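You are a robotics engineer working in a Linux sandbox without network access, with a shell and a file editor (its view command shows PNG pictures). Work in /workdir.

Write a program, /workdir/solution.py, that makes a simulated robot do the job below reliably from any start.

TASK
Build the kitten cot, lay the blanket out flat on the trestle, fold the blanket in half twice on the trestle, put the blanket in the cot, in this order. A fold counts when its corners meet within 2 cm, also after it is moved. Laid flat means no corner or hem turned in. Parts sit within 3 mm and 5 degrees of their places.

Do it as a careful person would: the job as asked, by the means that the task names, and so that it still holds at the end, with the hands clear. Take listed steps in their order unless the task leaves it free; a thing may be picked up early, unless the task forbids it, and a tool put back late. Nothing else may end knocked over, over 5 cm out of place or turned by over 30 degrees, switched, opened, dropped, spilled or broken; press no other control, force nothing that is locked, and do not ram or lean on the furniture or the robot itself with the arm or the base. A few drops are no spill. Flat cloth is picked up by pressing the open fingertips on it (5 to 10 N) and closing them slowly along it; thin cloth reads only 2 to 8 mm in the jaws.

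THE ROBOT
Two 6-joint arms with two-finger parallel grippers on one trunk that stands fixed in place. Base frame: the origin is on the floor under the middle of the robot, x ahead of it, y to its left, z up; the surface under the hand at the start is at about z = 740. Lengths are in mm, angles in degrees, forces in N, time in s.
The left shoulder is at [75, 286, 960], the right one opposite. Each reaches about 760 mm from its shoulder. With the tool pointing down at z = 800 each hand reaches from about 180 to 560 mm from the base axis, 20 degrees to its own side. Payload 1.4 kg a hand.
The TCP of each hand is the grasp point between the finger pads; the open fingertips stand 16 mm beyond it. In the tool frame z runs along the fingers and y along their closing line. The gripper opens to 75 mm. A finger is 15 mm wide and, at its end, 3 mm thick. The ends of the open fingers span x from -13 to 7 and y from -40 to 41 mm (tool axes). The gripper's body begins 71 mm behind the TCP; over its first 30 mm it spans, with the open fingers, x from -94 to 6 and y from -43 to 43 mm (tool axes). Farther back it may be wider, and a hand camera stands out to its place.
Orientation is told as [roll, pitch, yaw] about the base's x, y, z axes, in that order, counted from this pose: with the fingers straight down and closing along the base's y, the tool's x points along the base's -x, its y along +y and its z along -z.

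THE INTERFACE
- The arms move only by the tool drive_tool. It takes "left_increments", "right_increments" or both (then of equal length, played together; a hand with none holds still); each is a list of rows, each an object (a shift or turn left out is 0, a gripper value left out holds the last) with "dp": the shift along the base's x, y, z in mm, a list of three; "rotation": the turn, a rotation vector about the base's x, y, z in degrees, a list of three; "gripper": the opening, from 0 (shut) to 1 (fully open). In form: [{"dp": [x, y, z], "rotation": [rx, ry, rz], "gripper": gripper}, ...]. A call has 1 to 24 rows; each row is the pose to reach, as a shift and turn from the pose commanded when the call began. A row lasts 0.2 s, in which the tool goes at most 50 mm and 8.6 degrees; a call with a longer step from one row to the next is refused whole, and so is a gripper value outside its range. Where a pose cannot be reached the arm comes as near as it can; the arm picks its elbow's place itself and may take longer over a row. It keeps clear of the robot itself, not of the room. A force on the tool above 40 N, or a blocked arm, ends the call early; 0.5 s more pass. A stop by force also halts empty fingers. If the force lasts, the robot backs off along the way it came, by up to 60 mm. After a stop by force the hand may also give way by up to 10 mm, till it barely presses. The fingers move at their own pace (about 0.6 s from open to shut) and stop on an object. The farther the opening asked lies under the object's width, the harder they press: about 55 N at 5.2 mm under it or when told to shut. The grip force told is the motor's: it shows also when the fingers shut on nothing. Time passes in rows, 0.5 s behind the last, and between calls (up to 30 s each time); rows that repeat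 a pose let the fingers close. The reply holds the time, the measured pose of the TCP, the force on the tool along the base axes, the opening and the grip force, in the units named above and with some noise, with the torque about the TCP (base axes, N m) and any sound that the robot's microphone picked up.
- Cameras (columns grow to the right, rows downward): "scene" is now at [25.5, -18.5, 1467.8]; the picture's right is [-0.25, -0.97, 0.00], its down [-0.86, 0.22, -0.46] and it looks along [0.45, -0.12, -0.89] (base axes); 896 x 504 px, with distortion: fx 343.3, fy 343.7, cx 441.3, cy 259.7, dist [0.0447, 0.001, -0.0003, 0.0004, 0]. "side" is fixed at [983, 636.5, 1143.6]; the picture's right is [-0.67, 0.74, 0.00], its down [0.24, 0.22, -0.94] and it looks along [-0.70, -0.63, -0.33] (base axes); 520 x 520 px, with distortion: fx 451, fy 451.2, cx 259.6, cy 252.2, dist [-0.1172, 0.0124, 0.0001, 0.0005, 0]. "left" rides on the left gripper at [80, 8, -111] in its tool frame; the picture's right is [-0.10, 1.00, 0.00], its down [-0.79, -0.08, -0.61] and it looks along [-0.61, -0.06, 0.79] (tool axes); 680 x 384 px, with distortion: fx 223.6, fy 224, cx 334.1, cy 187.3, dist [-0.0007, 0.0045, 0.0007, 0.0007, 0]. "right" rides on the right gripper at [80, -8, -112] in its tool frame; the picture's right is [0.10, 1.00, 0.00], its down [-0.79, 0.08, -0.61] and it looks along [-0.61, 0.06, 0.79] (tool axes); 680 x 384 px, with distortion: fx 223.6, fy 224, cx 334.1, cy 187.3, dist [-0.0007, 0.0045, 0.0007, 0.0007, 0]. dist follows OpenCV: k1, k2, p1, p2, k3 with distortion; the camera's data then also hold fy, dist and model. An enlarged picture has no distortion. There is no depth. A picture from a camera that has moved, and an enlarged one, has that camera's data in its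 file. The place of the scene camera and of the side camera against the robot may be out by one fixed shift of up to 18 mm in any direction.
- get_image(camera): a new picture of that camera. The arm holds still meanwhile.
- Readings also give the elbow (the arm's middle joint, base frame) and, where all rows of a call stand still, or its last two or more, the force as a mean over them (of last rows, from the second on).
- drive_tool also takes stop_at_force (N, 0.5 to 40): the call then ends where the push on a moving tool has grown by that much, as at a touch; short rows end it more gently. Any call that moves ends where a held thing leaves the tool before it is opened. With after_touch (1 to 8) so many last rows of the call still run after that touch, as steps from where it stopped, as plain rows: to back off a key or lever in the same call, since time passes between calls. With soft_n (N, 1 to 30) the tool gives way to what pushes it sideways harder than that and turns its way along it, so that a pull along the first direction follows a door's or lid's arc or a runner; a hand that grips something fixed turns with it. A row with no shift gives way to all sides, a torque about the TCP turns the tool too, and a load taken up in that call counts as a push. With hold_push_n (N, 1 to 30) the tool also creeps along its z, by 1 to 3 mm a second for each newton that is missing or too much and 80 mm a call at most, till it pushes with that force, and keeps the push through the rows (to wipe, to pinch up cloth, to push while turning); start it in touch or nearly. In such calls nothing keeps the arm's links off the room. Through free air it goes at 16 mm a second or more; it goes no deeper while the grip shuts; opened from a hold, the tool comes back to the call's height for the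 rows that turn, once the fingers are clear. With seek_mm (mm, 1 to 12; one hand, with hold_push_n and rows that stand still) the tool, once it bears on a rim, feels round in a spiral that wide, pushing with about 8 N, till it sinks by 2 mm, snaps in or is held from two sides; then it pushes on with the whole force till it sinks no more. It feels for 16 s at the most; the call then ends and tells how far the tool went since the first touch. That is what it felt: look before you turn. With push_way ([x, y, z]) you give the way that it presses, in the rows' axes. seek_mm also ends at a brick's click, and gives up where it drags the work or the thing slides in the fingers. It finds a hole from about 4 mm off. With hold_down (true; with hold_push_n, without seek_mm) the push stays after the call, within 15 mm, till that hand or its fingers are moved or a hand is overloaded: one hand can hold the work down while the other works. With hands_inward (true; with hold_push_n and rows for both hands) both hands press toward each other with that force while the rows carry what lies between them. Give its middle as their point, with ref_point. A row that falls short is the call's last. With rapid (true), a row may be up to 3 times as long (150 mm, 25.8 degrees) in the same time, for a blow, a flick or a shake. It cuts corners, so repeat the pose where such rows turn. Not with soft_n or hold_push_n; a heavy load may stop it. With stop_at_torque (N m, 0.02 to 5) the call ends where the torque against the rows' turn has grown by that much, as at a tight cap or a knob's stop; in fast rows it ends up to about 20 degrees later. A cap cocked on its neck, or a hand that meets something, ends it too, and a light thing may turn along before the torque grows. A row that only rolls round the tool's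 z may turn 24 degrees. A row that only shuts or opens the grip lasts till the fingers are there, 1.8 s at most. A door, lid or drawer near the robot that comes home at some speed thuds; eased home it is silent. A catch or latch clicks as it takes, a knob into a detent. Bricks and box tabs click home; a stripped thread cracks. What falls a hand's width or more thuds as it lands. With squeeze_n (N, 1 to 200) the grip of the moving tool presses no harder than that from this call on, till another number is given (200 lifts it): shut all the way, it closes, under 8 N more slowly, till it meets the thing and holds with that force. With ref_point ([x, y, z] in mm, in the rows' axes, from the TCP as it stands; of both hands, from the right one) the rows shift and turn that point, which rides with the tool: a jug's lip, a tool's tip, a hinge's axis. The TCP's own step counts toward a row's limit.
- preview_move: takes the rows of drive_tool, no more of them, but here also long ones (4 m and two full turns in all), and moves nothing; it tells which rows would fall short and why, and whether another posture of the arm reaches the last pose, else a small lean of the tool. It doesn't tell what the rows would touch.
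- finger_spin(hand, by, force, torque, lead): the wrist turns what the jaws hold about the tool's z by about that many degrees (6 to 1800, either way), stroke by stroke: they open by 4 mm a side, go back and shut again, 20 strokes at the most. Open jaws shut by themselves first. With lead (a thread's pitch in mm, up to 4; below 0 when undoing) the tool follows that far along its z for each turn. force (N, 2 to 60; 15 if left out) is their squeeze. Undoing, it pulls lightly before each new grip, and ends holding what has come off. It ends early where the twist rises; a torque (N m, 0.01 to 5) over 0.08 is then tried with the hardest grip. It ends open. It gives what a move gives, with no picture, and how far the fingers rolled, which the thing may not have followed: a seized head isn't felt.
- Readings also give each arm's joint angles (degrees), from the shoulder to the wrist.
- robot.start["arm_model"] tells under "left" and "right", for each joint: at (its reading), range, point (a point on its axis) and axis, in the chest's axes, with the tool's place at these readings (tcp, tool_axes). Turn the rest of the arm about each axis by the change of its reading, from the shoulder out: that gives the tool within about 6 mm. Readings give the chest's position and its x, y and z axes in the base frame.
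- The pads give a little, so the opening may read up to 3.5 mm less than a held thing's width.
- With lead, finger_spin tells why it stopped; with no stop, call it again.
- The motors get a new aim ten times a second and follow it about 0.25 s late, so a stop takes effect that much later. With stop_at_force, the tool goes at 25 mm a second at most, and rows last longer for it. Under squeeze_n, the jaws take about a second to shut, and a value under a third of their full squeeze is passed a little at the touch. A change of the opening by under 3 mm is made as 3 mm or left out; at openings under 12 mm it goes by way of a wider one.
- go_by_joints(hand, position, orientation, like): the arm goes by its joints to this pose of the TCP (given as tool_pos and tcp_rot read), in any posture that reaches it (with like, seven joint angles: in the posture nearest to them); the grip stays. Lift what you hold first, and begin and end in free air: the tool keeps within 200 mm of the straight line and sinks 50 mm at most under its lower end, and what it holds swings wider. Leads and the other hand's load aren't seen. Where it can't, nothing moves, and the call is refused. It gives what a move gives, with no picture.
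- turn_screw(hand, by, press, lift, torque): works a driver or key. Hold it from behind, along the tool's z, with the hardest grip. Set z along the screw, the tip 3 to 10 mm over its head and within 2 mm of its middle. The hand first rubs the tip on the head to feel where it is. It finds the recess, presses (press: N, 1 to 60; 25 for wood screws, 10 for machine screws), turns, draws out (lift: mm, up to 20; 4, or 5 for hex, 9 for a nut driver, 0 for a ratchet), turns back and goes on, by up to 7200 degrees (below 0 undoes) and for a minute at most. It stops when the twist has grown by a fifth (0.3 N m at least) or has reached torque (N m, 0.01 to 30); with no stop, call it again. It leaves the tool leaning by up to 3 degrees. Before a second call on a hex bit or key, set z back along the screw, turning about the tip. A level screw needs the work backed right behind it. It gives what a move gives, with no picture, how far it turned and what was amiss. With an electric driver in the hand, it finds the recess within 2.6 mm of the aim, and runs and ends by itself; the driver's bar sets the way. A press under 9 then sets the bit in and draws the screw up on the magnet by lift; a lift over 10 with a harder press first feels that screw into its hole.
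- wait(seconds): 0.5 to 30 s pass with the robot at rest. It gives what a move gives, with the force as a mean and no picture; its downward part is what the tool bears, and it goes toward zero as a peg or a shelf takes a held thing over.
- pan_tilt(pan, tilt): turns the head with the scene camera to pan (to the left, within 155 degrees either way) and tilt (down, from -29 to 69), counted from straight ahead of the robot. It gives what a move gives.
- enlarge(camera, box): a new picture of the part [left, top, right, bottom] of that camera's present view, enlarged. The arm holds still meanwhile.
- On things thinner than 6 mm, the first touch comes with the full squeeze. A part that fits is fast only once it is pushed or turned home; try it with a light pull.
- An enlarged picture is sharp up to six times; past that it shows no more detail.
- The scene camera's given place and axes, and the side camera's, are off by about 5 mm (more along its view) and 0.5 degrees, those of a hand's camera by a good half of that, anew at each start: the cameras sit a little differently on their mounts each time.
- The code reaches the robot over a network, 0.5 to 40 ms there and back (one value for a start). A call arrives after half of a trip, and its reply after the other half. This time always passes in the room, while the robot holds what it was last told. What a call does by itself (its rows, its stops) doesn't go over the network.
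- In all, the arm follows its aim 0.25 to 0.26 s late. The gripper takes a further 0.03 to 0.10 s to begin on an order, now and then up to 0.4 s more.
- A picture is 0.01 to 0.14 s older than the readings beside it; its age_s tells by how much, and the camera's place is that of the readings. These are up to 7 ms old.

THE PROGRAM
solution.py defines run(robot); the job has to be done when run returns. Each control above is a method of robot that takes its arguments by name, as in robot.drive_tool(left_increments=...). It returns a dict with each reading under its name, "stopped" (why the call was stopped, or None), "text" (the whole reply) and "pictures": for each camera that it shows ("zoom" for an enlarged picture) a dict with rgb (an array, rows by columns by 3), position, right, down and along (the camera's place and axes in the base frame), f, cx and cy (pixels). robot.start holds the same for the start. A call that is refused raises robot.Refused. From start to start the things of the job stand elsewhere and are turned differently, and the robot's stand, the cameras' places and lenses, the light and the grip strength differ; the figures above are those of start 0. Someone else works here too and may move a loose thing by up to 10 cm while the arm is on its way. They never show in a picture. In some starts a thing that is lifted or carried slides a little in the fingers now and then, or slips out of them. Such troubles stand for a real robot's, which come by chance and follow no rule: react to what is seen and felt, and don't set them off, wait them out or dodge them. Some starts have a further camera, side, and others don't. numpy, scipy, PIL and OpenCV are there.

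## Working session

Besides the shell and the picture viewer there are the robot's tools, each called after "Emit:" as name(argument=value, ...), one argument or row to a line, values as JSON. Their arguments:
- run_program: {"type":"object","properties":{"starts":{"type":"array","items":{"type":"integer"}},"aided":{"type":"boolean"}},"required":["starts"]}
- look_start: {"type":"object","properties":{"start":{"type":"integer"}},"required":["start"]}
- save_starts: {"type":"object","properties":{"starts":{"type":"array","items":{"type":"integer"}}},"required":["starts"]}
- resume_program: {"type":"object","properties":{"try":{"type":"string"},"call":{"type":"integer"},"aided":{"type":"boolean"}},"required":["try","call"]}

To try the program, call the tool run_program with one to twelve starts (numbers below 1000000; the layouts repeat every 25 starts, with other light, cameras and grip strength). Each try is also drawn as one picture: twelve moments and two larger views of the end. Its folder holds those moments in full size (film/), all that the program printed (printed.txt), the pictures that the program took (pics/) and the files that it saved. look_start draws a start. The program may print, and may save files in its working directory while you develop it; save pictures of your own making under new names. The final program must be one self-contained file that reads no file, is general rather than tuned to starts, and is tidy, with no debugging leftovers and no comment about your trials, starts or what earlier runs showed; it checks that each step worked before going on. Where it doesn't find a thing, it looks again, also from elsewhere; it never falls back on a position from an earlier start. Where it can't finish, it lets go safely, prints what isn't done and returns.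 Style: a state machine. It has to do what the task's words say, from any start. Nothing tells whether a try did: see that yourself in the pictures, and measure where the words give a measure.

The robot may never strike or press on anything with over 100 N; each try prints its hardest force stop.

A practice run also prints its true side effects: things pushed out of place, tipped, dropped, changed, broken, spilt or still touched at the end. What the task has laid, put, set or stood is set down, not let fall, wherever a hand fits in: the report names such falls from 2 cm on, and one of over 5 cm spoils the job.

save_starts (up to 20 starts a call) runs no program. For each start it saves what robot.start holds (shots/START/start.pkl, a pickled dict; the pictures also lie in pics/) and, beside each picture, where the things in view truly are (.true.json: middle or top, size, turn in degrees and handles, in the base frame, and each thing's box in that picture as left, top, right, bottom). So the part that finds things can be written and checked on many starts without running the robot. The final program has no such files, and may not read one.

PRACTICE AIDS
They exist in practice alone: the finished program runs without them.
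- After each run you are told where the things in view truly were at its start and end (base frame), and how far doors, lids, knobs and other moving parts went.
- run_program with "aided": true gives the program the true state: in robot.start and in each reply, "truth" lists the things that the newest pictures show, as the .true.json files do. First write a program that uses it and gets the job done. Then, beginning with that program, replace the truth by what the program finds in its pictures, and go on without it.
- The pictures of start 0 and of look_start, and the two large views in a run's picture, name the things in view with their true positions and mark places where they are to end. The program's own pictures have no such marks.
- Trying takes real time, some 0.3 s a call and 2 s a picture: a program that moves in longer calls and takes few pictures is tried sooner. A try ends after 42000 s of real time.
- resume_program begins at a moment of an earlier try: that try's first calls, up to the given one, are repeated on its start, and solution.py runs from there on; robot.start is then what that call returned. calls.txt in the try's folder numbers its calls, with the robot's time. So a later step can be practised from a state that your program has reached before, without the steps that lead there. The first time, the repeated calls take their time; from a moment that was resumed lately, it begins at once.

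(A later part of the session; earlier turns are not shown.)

```bash
cd /workdir; cat dev/lib.py; cat src/a_base.py
```

```text
import glob,json,os,sys,pickle,time
for _f in sorted(glob.glob('/workdir/src/*.py')):
    exec(compile(open(_f).read(),_f,'exec'))
from PIL import Image
np.set_printoptions(precision=1,suppress=True,linewidth=170)
def load(path):
    d=json.load(open(path[:-4]+'.json')); d['rgb']=np.array(Image.open(path).convert('RGB'))
    p=Picture(d); p.path=path; return p
def save(path,img): Image.fromarray(np.asarray(img).astype(np.uint8)).save(path)
def mosaic(imgs,cols,path='/tmp/m.png',w=None):
    imgs=[np.dstack([i]*3) if i.ndim==2 else i for i in imgs]
    if w: imgs=[cv2.resize(i,(w,int(i.shape[0]*w/i.shape[1])),interpolation=cv2.INTER_AREA) for i in imgs]
    h=max(i.shape[0] for i in imgs);w=max(i.shape[1] for i in imgs);rows=-(-len(imgs)//cols)
    m=np.zeros((h*rows,w*cols,3),np.uint8)
    for k,i in enumerate(imgs): m[h*(k//cols):h*(k//cols)+i.shape[0],w*(k%cols):w*(k%cols)+i.shape[1]]=i
    save(path,m)
def label(img,t,at=(4,14)):
    cv2.putText(img,str(t),at,0,0.5,(0,0,0),3);cv2.putText(img,str(t),at,0,0.5,(255,255,0),1);return img
def truth(s):
    d={}
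    for s2 in (s%25,s%25+25):
        for f in glob.glob(f'/workdir/shots/{s2}/pics/*.true.json'):
            for o in json.load(open(f))['things']: d[o['name']]=o
    return d
import re
def start_no(): return int(re.search(r'start(\d+)',os.getcwd()).group(1))
def log(*a):
    with open('log.txt','a') as f: print(*a,file=f)
class Spy:
    """dev wrapper: logs every call and keeps truth"""
    def __init__(s,robot):
        s._r=robot; s.start=robot.start; s.Refused=robot.Refused; s.T={o['name']:o for o in robot.start.get('truth',[])}; s.n=0; s.t0=time.time()
        s.f=open('calls.pkl','wb'); SPY[0]=s; s.t=0; pickle.dump(robot.start,open('start.pkl','wb')); open('src.txt','w').write(''.join(open(f).read() for f in sorted(glob.glob('/workdir/src/*.py'))))
    def __getattr__(s,name):
        def call(**k):
            r=getattr(s._r,name)(**k); s.n+=1; s.t=r.get('t',s.t)
            s.T.update({o['name']:o for o in r.get('truth',[])})
            pickle.dump((s.n,name,k,{a:b for a,b in r.items() if a!='pictures'},time.time()-s.t0),s.f); s.f.flush()
            extra=[l for l in r['text'].split('\n') if not re.match(r'(t:|left_|right_|chest|head pan|taken|\S+ joints allow|[\d.]+ times)',l)]
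            if extra or r['stopped']: log('   #',s.n,name,r.get('t'),extra)
            return r
        return call
def box(c,size,yaw=0):
    return np.array([np.array(c)+turn(EZ,yaw)@(np.array(s)*size/2) for s in itertools.product((-1,1),repeat=3)])
def calls(d):
    out=[];f=open(d+'/calls.pkl','rb')
    try:
        while True: out.append(pickle.load(f))
    except Exception: return out
def pic(d):
    p=Picture.__new__(Picture); p.__dict__=dict(d); p.rgb=p.rgb.astype(np.float32); return p
def draw(p,parts,pose,img=None,col=(255,255,0),covers=()):
    img=u8(p) if img is None else img
    for u in outline(p,parts,pose,covers)[1]: cv2.circle(img,tuple((u*16).astype(int)),12,col,-1,cv2.LINE_AA,4)
    return img

def u8(p): return np.clip(p.rgb,0,255).astype(np.uint8)
SPY=[None]; _k=[0]
def fmt(x):
    if isinstance(x,(float,np.floating)): return f'{x:.2f}'
    return str(x)
def trace(*a,show=None,img=None,outline=None,hands=(),board=None,pose=None,keep=None,quiet=False,grips=None,stage=None,job=None,peek=None):
    s=SPY[0]
    if quiet: return
    if s is None: print(*map(fmt,a)); return
    tag=''
    if keep is not None and KEEP[0]:
        pk=lambda p: {**p.__dict__,'rgb':u8(p)}
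        pickle.dump(([pk(p) for p in keep[0]],*keep[1:],dict(s.T)),open(f'k{s.n:03d}.pkl','wb'))
    if board and s.T:
        if pose is None: s.get_image(camera='scene')
        if board in s.T:
            o=s.T[board]; c=s.T['kitten cot'] if 'kitten cot' in s.T else s.T['cot']; C=frame(turn(EZ,c['yaw']),at_height(c.get('centre',c.get('top')),740)); mid=(0,0,o['size'][2]/2)
            t=apply(inverse(C),o['centre'])
            if pose is None: a+=('TRUE',t-apply(SEATS[board],mid),wrap(o['yaw']-c['yaw']),o['tilt'])
            else: a+=('ERR',apply(pose,mid)-t,wrap(heading(pose[:3,0])-o['yaw']+c['yaw']))
    if outline is not None:
        img=show_outline(outline,s.T); pickle.dump((s.n,outline.points,s.T.get('blanket')),open(f'o{s.n:03d}.pkl','wb'))
    if stage:
        c,f=stage; p=c.rig.close_up(np.array([e+turn(EZ,f.way)@v for e in f.ends.values() for v in block((50,-f.length/2-50),(-40,40),[0])]),0); C=np.array(s.T['blanket']['own_corners'],float); A=turn(EZ,f.way); tips={h:tip(c.rig.pose(h)) for h in HANDS}
        pickle.dump(({**p.__dict__,'rgb':u8(p)},C,f,tips,{h:c.rig.joints(h) for h in HANDS}),open(f's{s.n:03d}.pkl','wb')); i=lambda v:np.round(v).astype(int).tolist()
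        for h in HANDS:
            near=C[np.abs((C-f.ends[h])@A[:,1])<90]; near=near[np.argsort(near[:,2])]
            a+=(h[0],'tip',i((tips[h]-f.ends[h])@A),'off',i((tips[h]-tip(c.rig.goal[h]))@A),'z',c.rig.goal[h][:3,2]@A,'C',i((near-f.ends[h])@A))
        img=cv2.resize(u8(p),(p.size[0]*400//p.size[1],400),interpolation=cv2.INTER_AREA)
    if job:
        j,st=job; c=j.cloth; tag={'FOLD_ONCE':'FLAT','FOLD_TWICE':'1','TUCK_IN':'2','WITHDRAW':'COT'}.get(st.name)
        if tag and not j.setbacks[st]:
            try: fold_state(c,c.look() if tag=='COT' else j.outline,tag)
            except Exception as e: why(e)
        tag=''; checkpoint(j.rig,j,st)
        if st.name in HALT or s.t>CAP[0] and st.name in('SPREAD','PASS_BOARD','FETCH_BOARD'): raise SystemError('halt')
    if peek and PEEK:
        c,nips=peek; rig=c.rig
        while rig.queue: rig._send({})
        h=PEEK[0]; n=nips[h]; PEEK[1].append(np.concatenate([cv2.resize(u8(rig.close_up(n.point+block((-45,55),(-65,65),[15]),0)),(360,280),interpolation=cv2.INTER_AREA),cv2.resize(np.asarray(s.enlarge(camera=h,box=[250,130,430,270])['pictures']['zoom']['rgb']).astype(np.uint8),(360,280))])); C=np.array(s.T['blanket']['own_corners'],float)[c.ids][[1,0,3,2]]; A=turn(EZ,n.closing)
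        a=(a[0],rig.gap(h),'tips',((apply(rig.pose(h),TIP+np.outer((-.5,.5),EY)*rig.gap(h))-n.point)@A).round().astype(int).tolist(),'C',((C-n.point)@A).astype(int).tolist())
    if grips:
        rig,nips=grips; ims=[cv2.resize(np.asarray(s.enlarge(camera=h,box=[250,130,430,270])['pictures']['zoom']['rgb']).astype(np.uint8),(360,280)) for h in nips]; img=np.concatenate(ims,1)
        if 'blanket' in s.T:
            C=np.array(s.T['blanket']['own_corners'])
            for h,n in nips.items():
                d=C-tip(rig.pose(h)); d=d[np.argsort(norm(d))]; d=d[norm(d)<max(norm(d[0])+1,70)]; a+=('CORNER',(d@turn(EZ,n.closing+180*(n.back<0))).astype(int).tolist())
    if hands and VERBOSE[0]:
        ims=[np.asarray(s.get_image(camera=h)['pictures'][h]['rgb']).astype(np.uint8) for h in hands if h in s.start['pictures']]
        ims=[cv2.resize(i[120:384,190:490],(575,506),interpolation=cv2.INTER_CUBIC) if i.shape[0]==384 else cv2.resize(i,(506,506)) if i.shape[0]==520 else cv2.resize(i[:,150:750],(600,506)) for i in ims]
        img=np.concatenate(ims,1)
    if (outline is not None or hands) and 'blanket' in s.T: a=a+('TRUE',np.array(s.T['blanket']['own_corners']).astype(int).tolist(),s.T['blanket'].get('lies_open'))
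    if show is not None or img is not None:
        _k[0]+=1; tag=f'd{_k[0]:03d}_{a[0]}.jpg'.replace(' ','_'); Image.fromarray(draw(*show) if img is None else img).save(tag,quality=88)
    log(f'[{s.n} t={s.t} r={time.time()-s.t0:.0f}]',*map(fmt,a),tag)
def show_outline(o,T=None,marks=()):
    p=o.picture; im=u8(p)
    for u in p.pixels(o.points[::2]): cv2.circle(im,tuple((u*16).astype(int)),10,(255,255,0),-1,cv2.LINE_AA,4)
    for t in o.tips():
        u=p.pixels(t.point); cv2.circle(im,tuple(u.astype(int)),5,(0,255,255),1); label(im,f'{t.score:.2f}',tuple(p.pixels(t.point-22*toward(t.inward)).astype(int)-(14,-4)))
    if T is not None and 'blanket' in T:
        for i,c in enumerate(T['blanket']['own_corners']):
            u=p.pixels(c).astype(int); cv2.drawMarker(im,tuple(u),(255,255,255),cv2.MARKER_CROSS,12,1); cv2.putText(im,str(i),tuple(u+(5,-5)),0,0.7,(255,255,255),2)
    for m in marks: cv2.drawMarker(im,tuple(p.pixels(m).astype(int)),(0,0,255),cv2.MARKER_TILTED_CROSS,10,2)
    return im

VERBOSE=[True]; KEEP=[False]
import traceback
def guard(f):
    def run(robot):
        try: f(Spy(robot))
        except Exception as e:
            tb=traceback.extract_tb(e.__traceback__); log('EXC',repr(e)[:300],[(t.name,t.lineno) for t in tb[1:]])
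    return run
class Ideal:
    """offline robot: goes exactly where told"""
    class Refused(Exception): pass
    def __init__(s,pan=-4):
        s.P={h:rest_pose(h,2) for h in HANDS}; s.G={h:75. for h in HANDS}; s.t=0; s.rows=[]
        a=turn(EZ,pan)@turn(EY,55)
        s.start=s.r(); s.start['pictures']={'scene':dict(rgb=np.zeros((504,896,3)),position=[27,-3,1468],right=-a[:,1],down=-a[:,2],along=a[:,0],f=343,cx=448,cy=252)}
        for h in HANDS:
            R=s.P[h][:3,:3]; sd=SIDE[h]; s.start['pictures'][h]=dict(rgb=np.zeros((384,680,3)),position=apply(s.P[h],(80,8*sd,-111)),right=R@[-.1*sd,1,0],down=R@[-.79,-.08*sd,-.61],along=R@[-.61,-.06*sd,.79],f=224,cx=340,cy=192)
    def r(s):
        d={'stopped':None,'t':s.t,'text':''}
        for h in HANDS:
            d[h+'_tool_pos']=s.P[h][:3,3].copy(); d[h+'_tcp_rot']=Rotation.from_matrix(s.P[h][:3,:3]@DOWN).as_euler('xyz',True); d[h+'_finger_gap']=max(s.G[h],8); d[h+'_contact_force']=[0,0,0]
        return d
    def drive_tool(s,**k):
        for h in HANDS:
            if h+'_increments' in k:
                rows=k[h+'_increments']; P=s.P[h]; n=len(rows)
                for row in rows:
                    s.P[h]=frame(turn(row.get('rotation',[0,0,0]))@P[:3,:3],P[:3,3]+row['dp']); s.G[h]=row.get('gripper',s.G[h]/75)*75; s.rows.append((h,s.P[h]))
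        s.t+=0.2*n+0.5
        return s.r()
def offline(s):
    L=pickle.load(open('/workdir/dev/layouts.pkl','rb'))[s]
    g=Rig(Ideal(heading(L['table'][:3,0])-4)); sc=Scene(g)
    sc.table,sc.table_size,sc.cot,sc.rack,sc.leaflet=L['table'],np.array([740.,1380]),L['cot'],L['rack'],L['leaflet']
    sc.boards={n:sc.rack@RACK_SLOT[n] for n in BOARDS}; sc.expect_blanket(truth(s)['blanket']['corners'])
    return g,sc
def sub(f,a,b):
    f='/workdir/src/'+[x for x in os.listdir('/workdir/src') if x.startswith(f)][0]; s=open(f).read(); assert s.count(a)==1,(f,s.count(a),a); open(f,'w').write(s.replace(a,b))
def prepared(robot):
    """dev: survey, cached per start number"""
    g=Rig(robot); sc=Scene(g); f=f'/workdir/dev/cache/{start_no()}.pkl'
    if os.path.exists(f):
        d=pickle.load(open(f,'rb')); sc.__dict__.update(d['scene']); g.gains,g.correction=d['gains'],d['correction']
        for h in HANDS: g.calibration[h]=Calibration(h,d['cal'][h]); g.goal[h]=g.pose(h)
        g.reading=robot.pan_tilt(pan=d['pan'],tilt=55); sc.rest(which=2); g.look()
    else:
        sc.survey(); pan=[c[2]['pan'] for c in calls('.') if c[1]=='pan_tilt'][-1]
        pickle.dump(dict(scene={k:v for k,v in sc.__dict__.items() if k!='rig'},gains=g.gains,correction=g.correction,cal={h:g.calibration[h].values for h in HANDS},pan=pan),open(f,'wb'))
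    return g,sc
def cut(f,a,b,new):
    f='/workdir/src/'+[x for x in os.listdir('/workdir/src') if x.startswith(f)][0]; s=open(f).read(); i=s.index(a); j=s.index(b,i) if b else len(s); open(f,'w').write(s[:i]+new+s[j:])

class Replay:
    """feeds a recorded try back to the program"""
    class Refused(Exception): pass
    def __init__(s,d,start):
        s.C=calls(d); s.files=sorted(f for f in glob.glob(d+'/pics/*.png') if not os.path.basename(f).startswith('000')); s.n=0; s.T={}
        s.files.sort(key=lambda f:int(os.path.basename(f).split('_')[0]))
        f=d+'/start.pkl'
        s.start=pickle.load(open(f if os.path.exists(f) else f'/workdir/shots/{start}/start.pkl','rb'))
    def __getattr__(s,name):
        def call(**k):
            if s.n>=len(s.C): raise EOFError
            c=s.C[s.n]; s.n+=1; assert c[1]==name,(s.n,c[1],name)
            r=dict(c[3]); s.T.update({o['name']:o for o in r.get('truth',[])})
            if name in ('enlarge','get_image'):
                f=s.files.pop(0); d=json.load(open(f[:-4]+'.json')); d['rgb']=np.array(Image.open(f).convert('RGB'))
                r['pictures']={'zoom' if name=='enlarge' else k['camera']:d}
            return r
        return call
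def checkpoint(g,*objs):
    r=g.robot; g.robot=None; rd=g.reading; g.reading={a:b for a,b in rd.items() if a!='pictures'}
    pickle.dump((g,)+objs,open(f'cp{r.n}.pkl','wb')); g.robot=r; log('checkpoint',r.n)
def restore(robot,path):
    o=pickle.load(open(path,'rb')); o[0].robot=robot; robot.start['pictures']={'scene':0,'left':0,'right':0,**pickle.load(open(os.path.dirname(path)+'/start.pkl','rb'))['pictures']}; return o

def why(e): log('TROUBLE',str(e)[:150],[(t.name,t.lineno) for t in traceback.extract_tb(e.__traceback__)[1:]])

VARY={}; _rng=np.random.default_rng(os.getpid())
def vary():
    for k,v in VARY.items(): P[k]=v[_rng.integers(len(v))]
def film(c,hand='right'):
    t=tip(c.rig.pose(hand)); m=(t+at_height(SPY[0].T['blanket']['centre'] if t[2]>1100 and t[1]>-250 else c.scene.cot[:3,3],770))/2
    p=c.rig.close_up(m+block((-190,190),(-190,190),[0]),0); return cv2.resize(u8(p),(p.size[0]*270//p.size[1],270),interpolation=cv2.INTER_AREA)

HALT=[]; PEEK=[]; CAP=[1e9]
def side_view(at,w=170,h=80,size=(640,300)):
    s=SPY[0]; p=Picture(pickle.load(open(f'/workdir/shots/{start_no()}/start.pkl','rb'))['pictures']['side']); u=p.pixels(at); k=np.array([w,h])*p.focal[0]/norm(p.eye-at)
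    return cv2.resize(np.asarray(s.enlarge(camera='side',box=[int(v) for v in np.clip(np.r_[u-k,u+k],0,520)])['pictures']['zoom']['rgb']).astype(np.uint8),size,interpolation=cv2.INTER_AREA)
def sheet(ims,cols=3):
    ims=ims+[ims[0]*0]*(-len(ims)%cols); trace('scoop',img=np.concatenate([np.concatenate(ims[i:i+cols],1) for i in range(0,len(ims),cols)],0))
def pop():
    L=open('/workdir/dev/queue.txt').read().strip().split('\n'); open('/workdir/dev/queue.txt','w').write('\n'.join(L[1:])); log('BEGIN',time.ctime(),L[0]); return L[0]
def fold_state(c,o,tag):
    """offsets from the bottom corner: along the long side outward, across outward, height"""
    C=np.array(SPY[0].T['blanket']['own_corners'],float); way=c.way() if tag!='COT' else heading(c.scene.cot[:3,0]); R=rectangle(o,way); sides=norm(np.roll(R,-1,0)-R).astype(int)
    u=unit(R[1]+R[0]-R[2]-R[3]); A=np.array([u,np.cross(EZ,u),EZ]).T; rel=lambda i,j:((C[c.ids[i]]-at_height(C[c.ids[j]],740))@A).round().astype(int).tolist()
    if tag=='FLAT': c.ids=[int(np.argmin(norm(C-r))) for r in R]; D=(C[c.ids]-R)[:,:2]; log('FOLD0',sides,norm(D-np.median(D,0)).astype(int),C[c.ids,2].astype(int)-740,SPY[0].T['blanket']['lies_open']); return R
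    if tag=='1': log('FOLD1',sides,'A',rel(3,2),'B',rel(0,1))
    else: log('FOLD'+tag,sides,rel(0,1),rel(3,1),rel(2,1),'max',int(max(norm((a-b)[:2]) for a in C for b in C)))
    ps=[c.rig.close_up(R[k]+block((-75,45),(-60,60),[10])+(0,15*s,0),0) for k,s in ((1,1),(2,-1))[:1+(tag=='1')]] if tag!='COT' else [c.rig.close_up(C.mean(0)+block((-60,60),(-60,60),[0]),0)]
    pickle.dump((tag,[{**p.__dict__,'rgb':u8(p)} for p in [o.picture]+ps],R,C[c.ids]),open(f'z{SPY[0].n:03d}.pkl','wb')); trace('zoom',img=np.concatenate([cv2.resize(u8(p),(500,500),interpolation=cv2.INTER_AREA) for p in ps],1))
    return R
def whole(robot,first='FETCH_BOARD'):
    g,sc=prepared(robot); j=Job(robot); j.rig,j.scene,j.home=g,sc,sc.cot; j.builder,j.cloth=Builder(g,sc),Cloth(g,sc); j.spreader,j.folder=Spreader(j.cloth),Folder(j.cloth)
    j.run(State[first]); return j
def again(robot,run,call):
    g,j,st=restore(robot,f'/workdir/runs/{run}_start{start_no()}/cp{call}.pkl'); j.begun[st]-=1; return j,st
class _Old(pickle.Unpickler):
    def find_class(s,m,n): return (lambda v:next(x for x in State if x.task==v[0])) if n=='State' else super().find_class(m,n)
def again(robot,run,call):
    d=f'/workdir/runs/{run}_start{start_no()}'; g,j,st=_Old(open(f'{d}/cp{call}.pkl','rb')).load(); g.robot=robot; robot.t=g.reading['t']
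    robot.start['pictures']={'scene':0,'left':0,'right':0,**pickle.load(open(d+'/start.pkl','rb'))['pictures']}
    j.begun={**dict.fromkeys(State,0),**j.begun}; j.begun[st]-=1
    if not isinstance(j.setbacks,dict): j.setbacks=dict.fromkeys(State,0); j.due=st; j.spreader.shortfall=15.
    return j,st
def try_tuck(robot,run,call,see=True,whole=False,**k):
    j,st=again(robot,run,call); [(Q if a in Q and not a.startswith('P') else P).update({a.lstrip('P'):b}) for a,b in k.items()]; c=j.cloth
    if see: PEEK[:]=['right',[]]
    if not whole:
        def stop(*a,**k): raise SystemError('halt')
        c.carry=stop
    try: j.tuck_in(); j.scene.rest(which=2); fold_state(c,c.look(),'COT')
    finally:
        if see: sheet(PEEK[1],5)
"""Builds the kitten cot, spreads the blanket, folds it twice and lays it in the cot."""
import contextlib
import enum
import itertools
import re

import cv2
import numpy as np
from scipy import ndimage, optimize
from scipy.spatial.transform import Rotation

HANDS = ("left", "right")
SIDE = {"left": 1.0, "right": -1.0}
OTHER = {"left": "right", "right": "left"}
EX, EY, EZ = np.eye(3)
TABLE_Z = 740.0


# ---------------------------------------------------------------- geometry

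def unit(v):
    v = np.asarray(v, float)
    return v / np.maximum(np.linalg.norm(v, axis=-1, keepdims=True), 1e-12)


def norm(v):
    return np.linalg.norm(v, axis=-1)


def turn(axis, degrees=1.0):
    return Rotation.from_rotvec(np.radians(degrees) * np.asarray(axis, float)).as_matrix()


def turn_vector(rotation):
    return np.degrees(Rotation.from_matrix(rotation).as_rotvec())


def frame(rotation=np.eye(3), origin=(0, 0, 0)):
    pose = np.zeros(np.broadcast_shapes(np.shape(rotation)[:-2], np.shape(origin)[:-1]) + (4, 4))
    pose[..., :3, :3], pose[..., :3, 3], pose[..., 3, 3] = rotation, origin, 1.0
    return pose


def shift(x, y=None, z=None):
    return frame(origin=x if y is None else (x, y, z))


def inverse(pose):
    return frame(pose[:3, :3].T, -pose[:3, :3].T @ pose[:3, 3])


def apply(pose, points):
    """Carries points by one pose, or by each pose of a stack."""
    origin = pose[:3, 3] if pose.ndim == 2 else pose[..., None, :3, 3]
    return np.asarray(points, float) @ np.swapaxes(pose[..., :3, :3], -1, -2) + origin


def blend(a, b, share):
    rotation = turn(turn_vector(b[:3, :3] @ a[:3, :3].T), share) @ a[:3, :3]
    return frame(rotation, a[:3, 3] + share * (b[:3, 3] - a[:3, 3]))


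def apart(a, b):
    """Distance (mm) and angle (degrees) between two poses."""
    return norm(a[:3, 3] - b[:3, 3]), norm(turn_vector(a[:3, :3] @ b[:3, :3].T))


def heading(v):
    return np.degrees(np.arctan2(v[1], v[0]))


def toward(degrees):
    return np.array([np.cos(np.radians(degrees)), np.sin(np.radians(degrees)), 0.0])


def wrap(degrees):
    return (degrees + 180.0) % 360.0 - 180.0


def at_height(point, z):
    return np.array([point[0], point[1], z], float)


# ---------------------------------------------------------------- arm kinematics

DOWN = np.diag([-1.0, 1.0, -1.0])
ARM_BASE = {hand: np.array([60.0, 300.0 * SIDE[hand], 960.0]) for hand in HANDS}
SHOULDER, UPPER_ARM, FOREARM, WRIST = 20.0, 264.0, np.hypot(245.0, 60.0), 74.0
FOREARM_KINK = np.degrees(np.arctan2(60.0, 245.0))
WRIST_TO_TCP, TIP = np.array([44.0, 0.0, 166.3]), np.array([0.0, 0.0, 15.5])
JOINT_RANGE = {
    "left": np.array([[-173, 148], [-88, 118], [2, 175], [-88, 88], [-88, 88], [-118, 118.0]]),
    "right": np.array([[-148, 173], [-88, 118], [2, 175], [-88, 88], [-88, 88], [-118, 118.0]]),
}
MOTOR_RANGE = {hand: limits + [(1, -1), (1, -1), (18, -1), (1, -1), (1, -1), (1, -1)]
               for hand, limits in JOINT_RANGE.items()}
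MOST_BIAS = np.array([3.0, 4.0, 4.0, 9.0, 9.0, 12.0])


def about(axis, angles):
    """Rotations about one of the three axes, for an array of angles in radians."""
    i, j = (axis + 1) % 3, (axis + 2) % 3
    matrices = np.zeros(np.shape(angles) + (3, 3))
    matrices[..., axis, axis] = 1.0
    matrices[..., i, i] = matrices[..., j, j] = np.cos(angles)
    matrices[..., j, i], matrices[..., i, j] = np.sin(angles), -np.sin(angles)
    return matrices


def arm_points(hand, joints):
    """Shoulder, elbow and the two wrist joints, and the tool's pose, for one posture or many."""
    swing, shoulder, elbow, wrist, bend, roll = np.moveaxis(np.radians(joints), -1, 0)
    plane = about(2, swing)
    points = [ARM_BASE[hand] + SHOULDER * plane[..., 0]]
    for length, angle in ((UPPER_ARM, shoulder), (FOREARM, shoulder + elbow - np.radians(FOREARM_KINK)),
                          (WRIST, shoulder + elbow + wrist)):
        points.append(points[-1] + length * (plane @ about(1, angle))[..., 2])
    rotation = plane @ about(1, shoulder + elbow + wrist - np.pi) @ about(0, bend) @ about(2, roll) @ DOWN
    return np.stack(points, -2), frame(rotation, points[-1] + rotation @ WRIST_TO_TCP)


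def tool_pose(hand, joints):
    return arm_points(hand, joints)[1]


def tip(poses):
    return poses[..., :3, 3] + poses[..., :3, :3] @ TIP


def solve_arm(hand, poses):
    """Joint angles for one tool pose or many, and the slack (degrees) to the nearest limit."""
    rotation = poses[..., :3, :3]
    x, y, z = np.moveaxis(poses[..., :3, 3] - rotation @ WRIST_TO_TCP - ARM_BASE[hand], -1, 0)
    swing = np.arctan2(y, x)
    c, s = np.cos(swing)[..., None], np.sin(swing)[..., None]
    m = rotation @ DOWN
    ahead, across = c * m[..., 0, :] + s * m[..., 1, :], c * m[..., 1, :] - s * m[..., 0, :]
    pitch = np.arctan2(ahead[..., 2], m[..., 2, 2])
    bend = -np.arcsin(np.clip(across[..., 2], -1, 1))
    roll = np.arctan2(across[..., 0], across[..., 1])
    out, up = np.hypot(x, y) - SHOULDER + WRIST * np.sin(pitch), z + WRIST * np.cos(pitch)
    span = np.hypot(out, up)
    knee = np.arccos(np.clip((span ** 2 - UPPER_ARM ** 2 - FOREARM ** 2) / (2 * UPPER_ARM * FOREARM), -1, 1))
    shoulder = np.arctan2(out, up) - np.arctan2(FOREARM * np.sin(knee), UPPER_ARM + FOREARM * np.cos(knee))
    elbow = knee + np.radians(FOREARM_KINK)
    joints = np.degrees(np.stack([swing, shoulder, elbow, pitch + np.pi - shoulder - elbow, bend, roll], -1))
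    limits = JOINT_RANGE[hand]
    slack = np.minimum(joints - limits[:, 0], limits[:, 1] - joints).min(-1)
    return joints, np.minimum(slack, (UPPER_ARM + FOREARM - span) / 2.0)


# ---------------------------------------------------------------- pictures

class Picture:
    """A picture with its camera: maps between pixels and the base frame."""

    def __init__(self, data, gains=(1.0, 1.0, 1.0), correction=np.eye(4)):
        self.rgb = np.asarray(data["rgb"], np.float32) * np.float32(gains)
        axes = Rotation.from_matrix(np.array([data["right"], data["down"], data["along"]]).T)
        self.pose = correction @ frame(axes.as_matrix(), data["position"])
        self.focal = np.array([data["f"], data.get("fy", data["f"])], float)
        self.middle = np.array([data["cx"], data["cy"]], float)
        self.lens = np.array(data.get("dist", np.zeros(5)), float)
        self.size = np.array(self.rgb.shape[1::-1])
        self.hidden = np.zeros(self.rgb.shape[:2], bool)

    @property
    def eye(self):
        return self.pose[:3, 3]

    def _distort(self, p):
        k1, k2, p1, p2, k3 = self.lens
        x, y = p[..., 0], p[..., 1]
        r2 = x * x + y * y
        gain = 1 + r2 * (k1 + r2 * (k2 + r2 * k3))
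        return np.stack([x * gain + 2 * p1 * x * y + p2 * (r2 + 2 * x * x),
                         y * gain + 2 * p2 * x * y + p1 * (r2 + 2 * y * y)], -1)

    def pixels(self, points):
        local = (np.asarray(points, float) - self.eye) @ self.pose[:3, :3]
        flat = local[..., :2] / np.maximum(local[..., 2], 0.2 * norm(local[..., :2]) + 1e-6)[..., None]
        return (self._distort(flat) if self.lens.any() else flat) * self.focal + self.middle

    def rays(self, pixels):
        seen = flat = (np.asarray(pixels, float) - self.middle) / self.focal
        for _ in range(8 if self.lens.any() else 0):
            flat = flat + 0.9 * (seen - self._distort(flat))
        return unit(np.concatenate([flat, np.ones(flat.shape[:-1] + (1,))], -1) @ self.pose[:3, :3].T)

    def on_level(self, pixels, z):
        rays = self.rays(pixels)
        return self.eye + rays * ((z - self.eye[2]) / np.minimum(rays[..., 2], -1e-3))[..., None]

    def shows(self, pixels, margin=0):
        return np.all((pixels >= margin) & (pixels <= self.size - 1 - margin), -1)


def sample(image, pixels):
    """Values of an image at fractional pixels of any shape; zero outside."""
    flat = np.asarray(pixels, np.float32).reshape(-1, 2)
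    count = len(flat)
    flat = np.concatenate([flat, np.zeros((1024 - count % 1024, 2), np.float32)]).reshape(-1, 1024, 2)
    values = cv2.remap(image, flat, None, cv2.INTER_LINEAR)
    return values.reshape((-1,) + image.shape[2:])[:count].reshape(np.shape(pixels)[:-1] + image.shape[2:])
```

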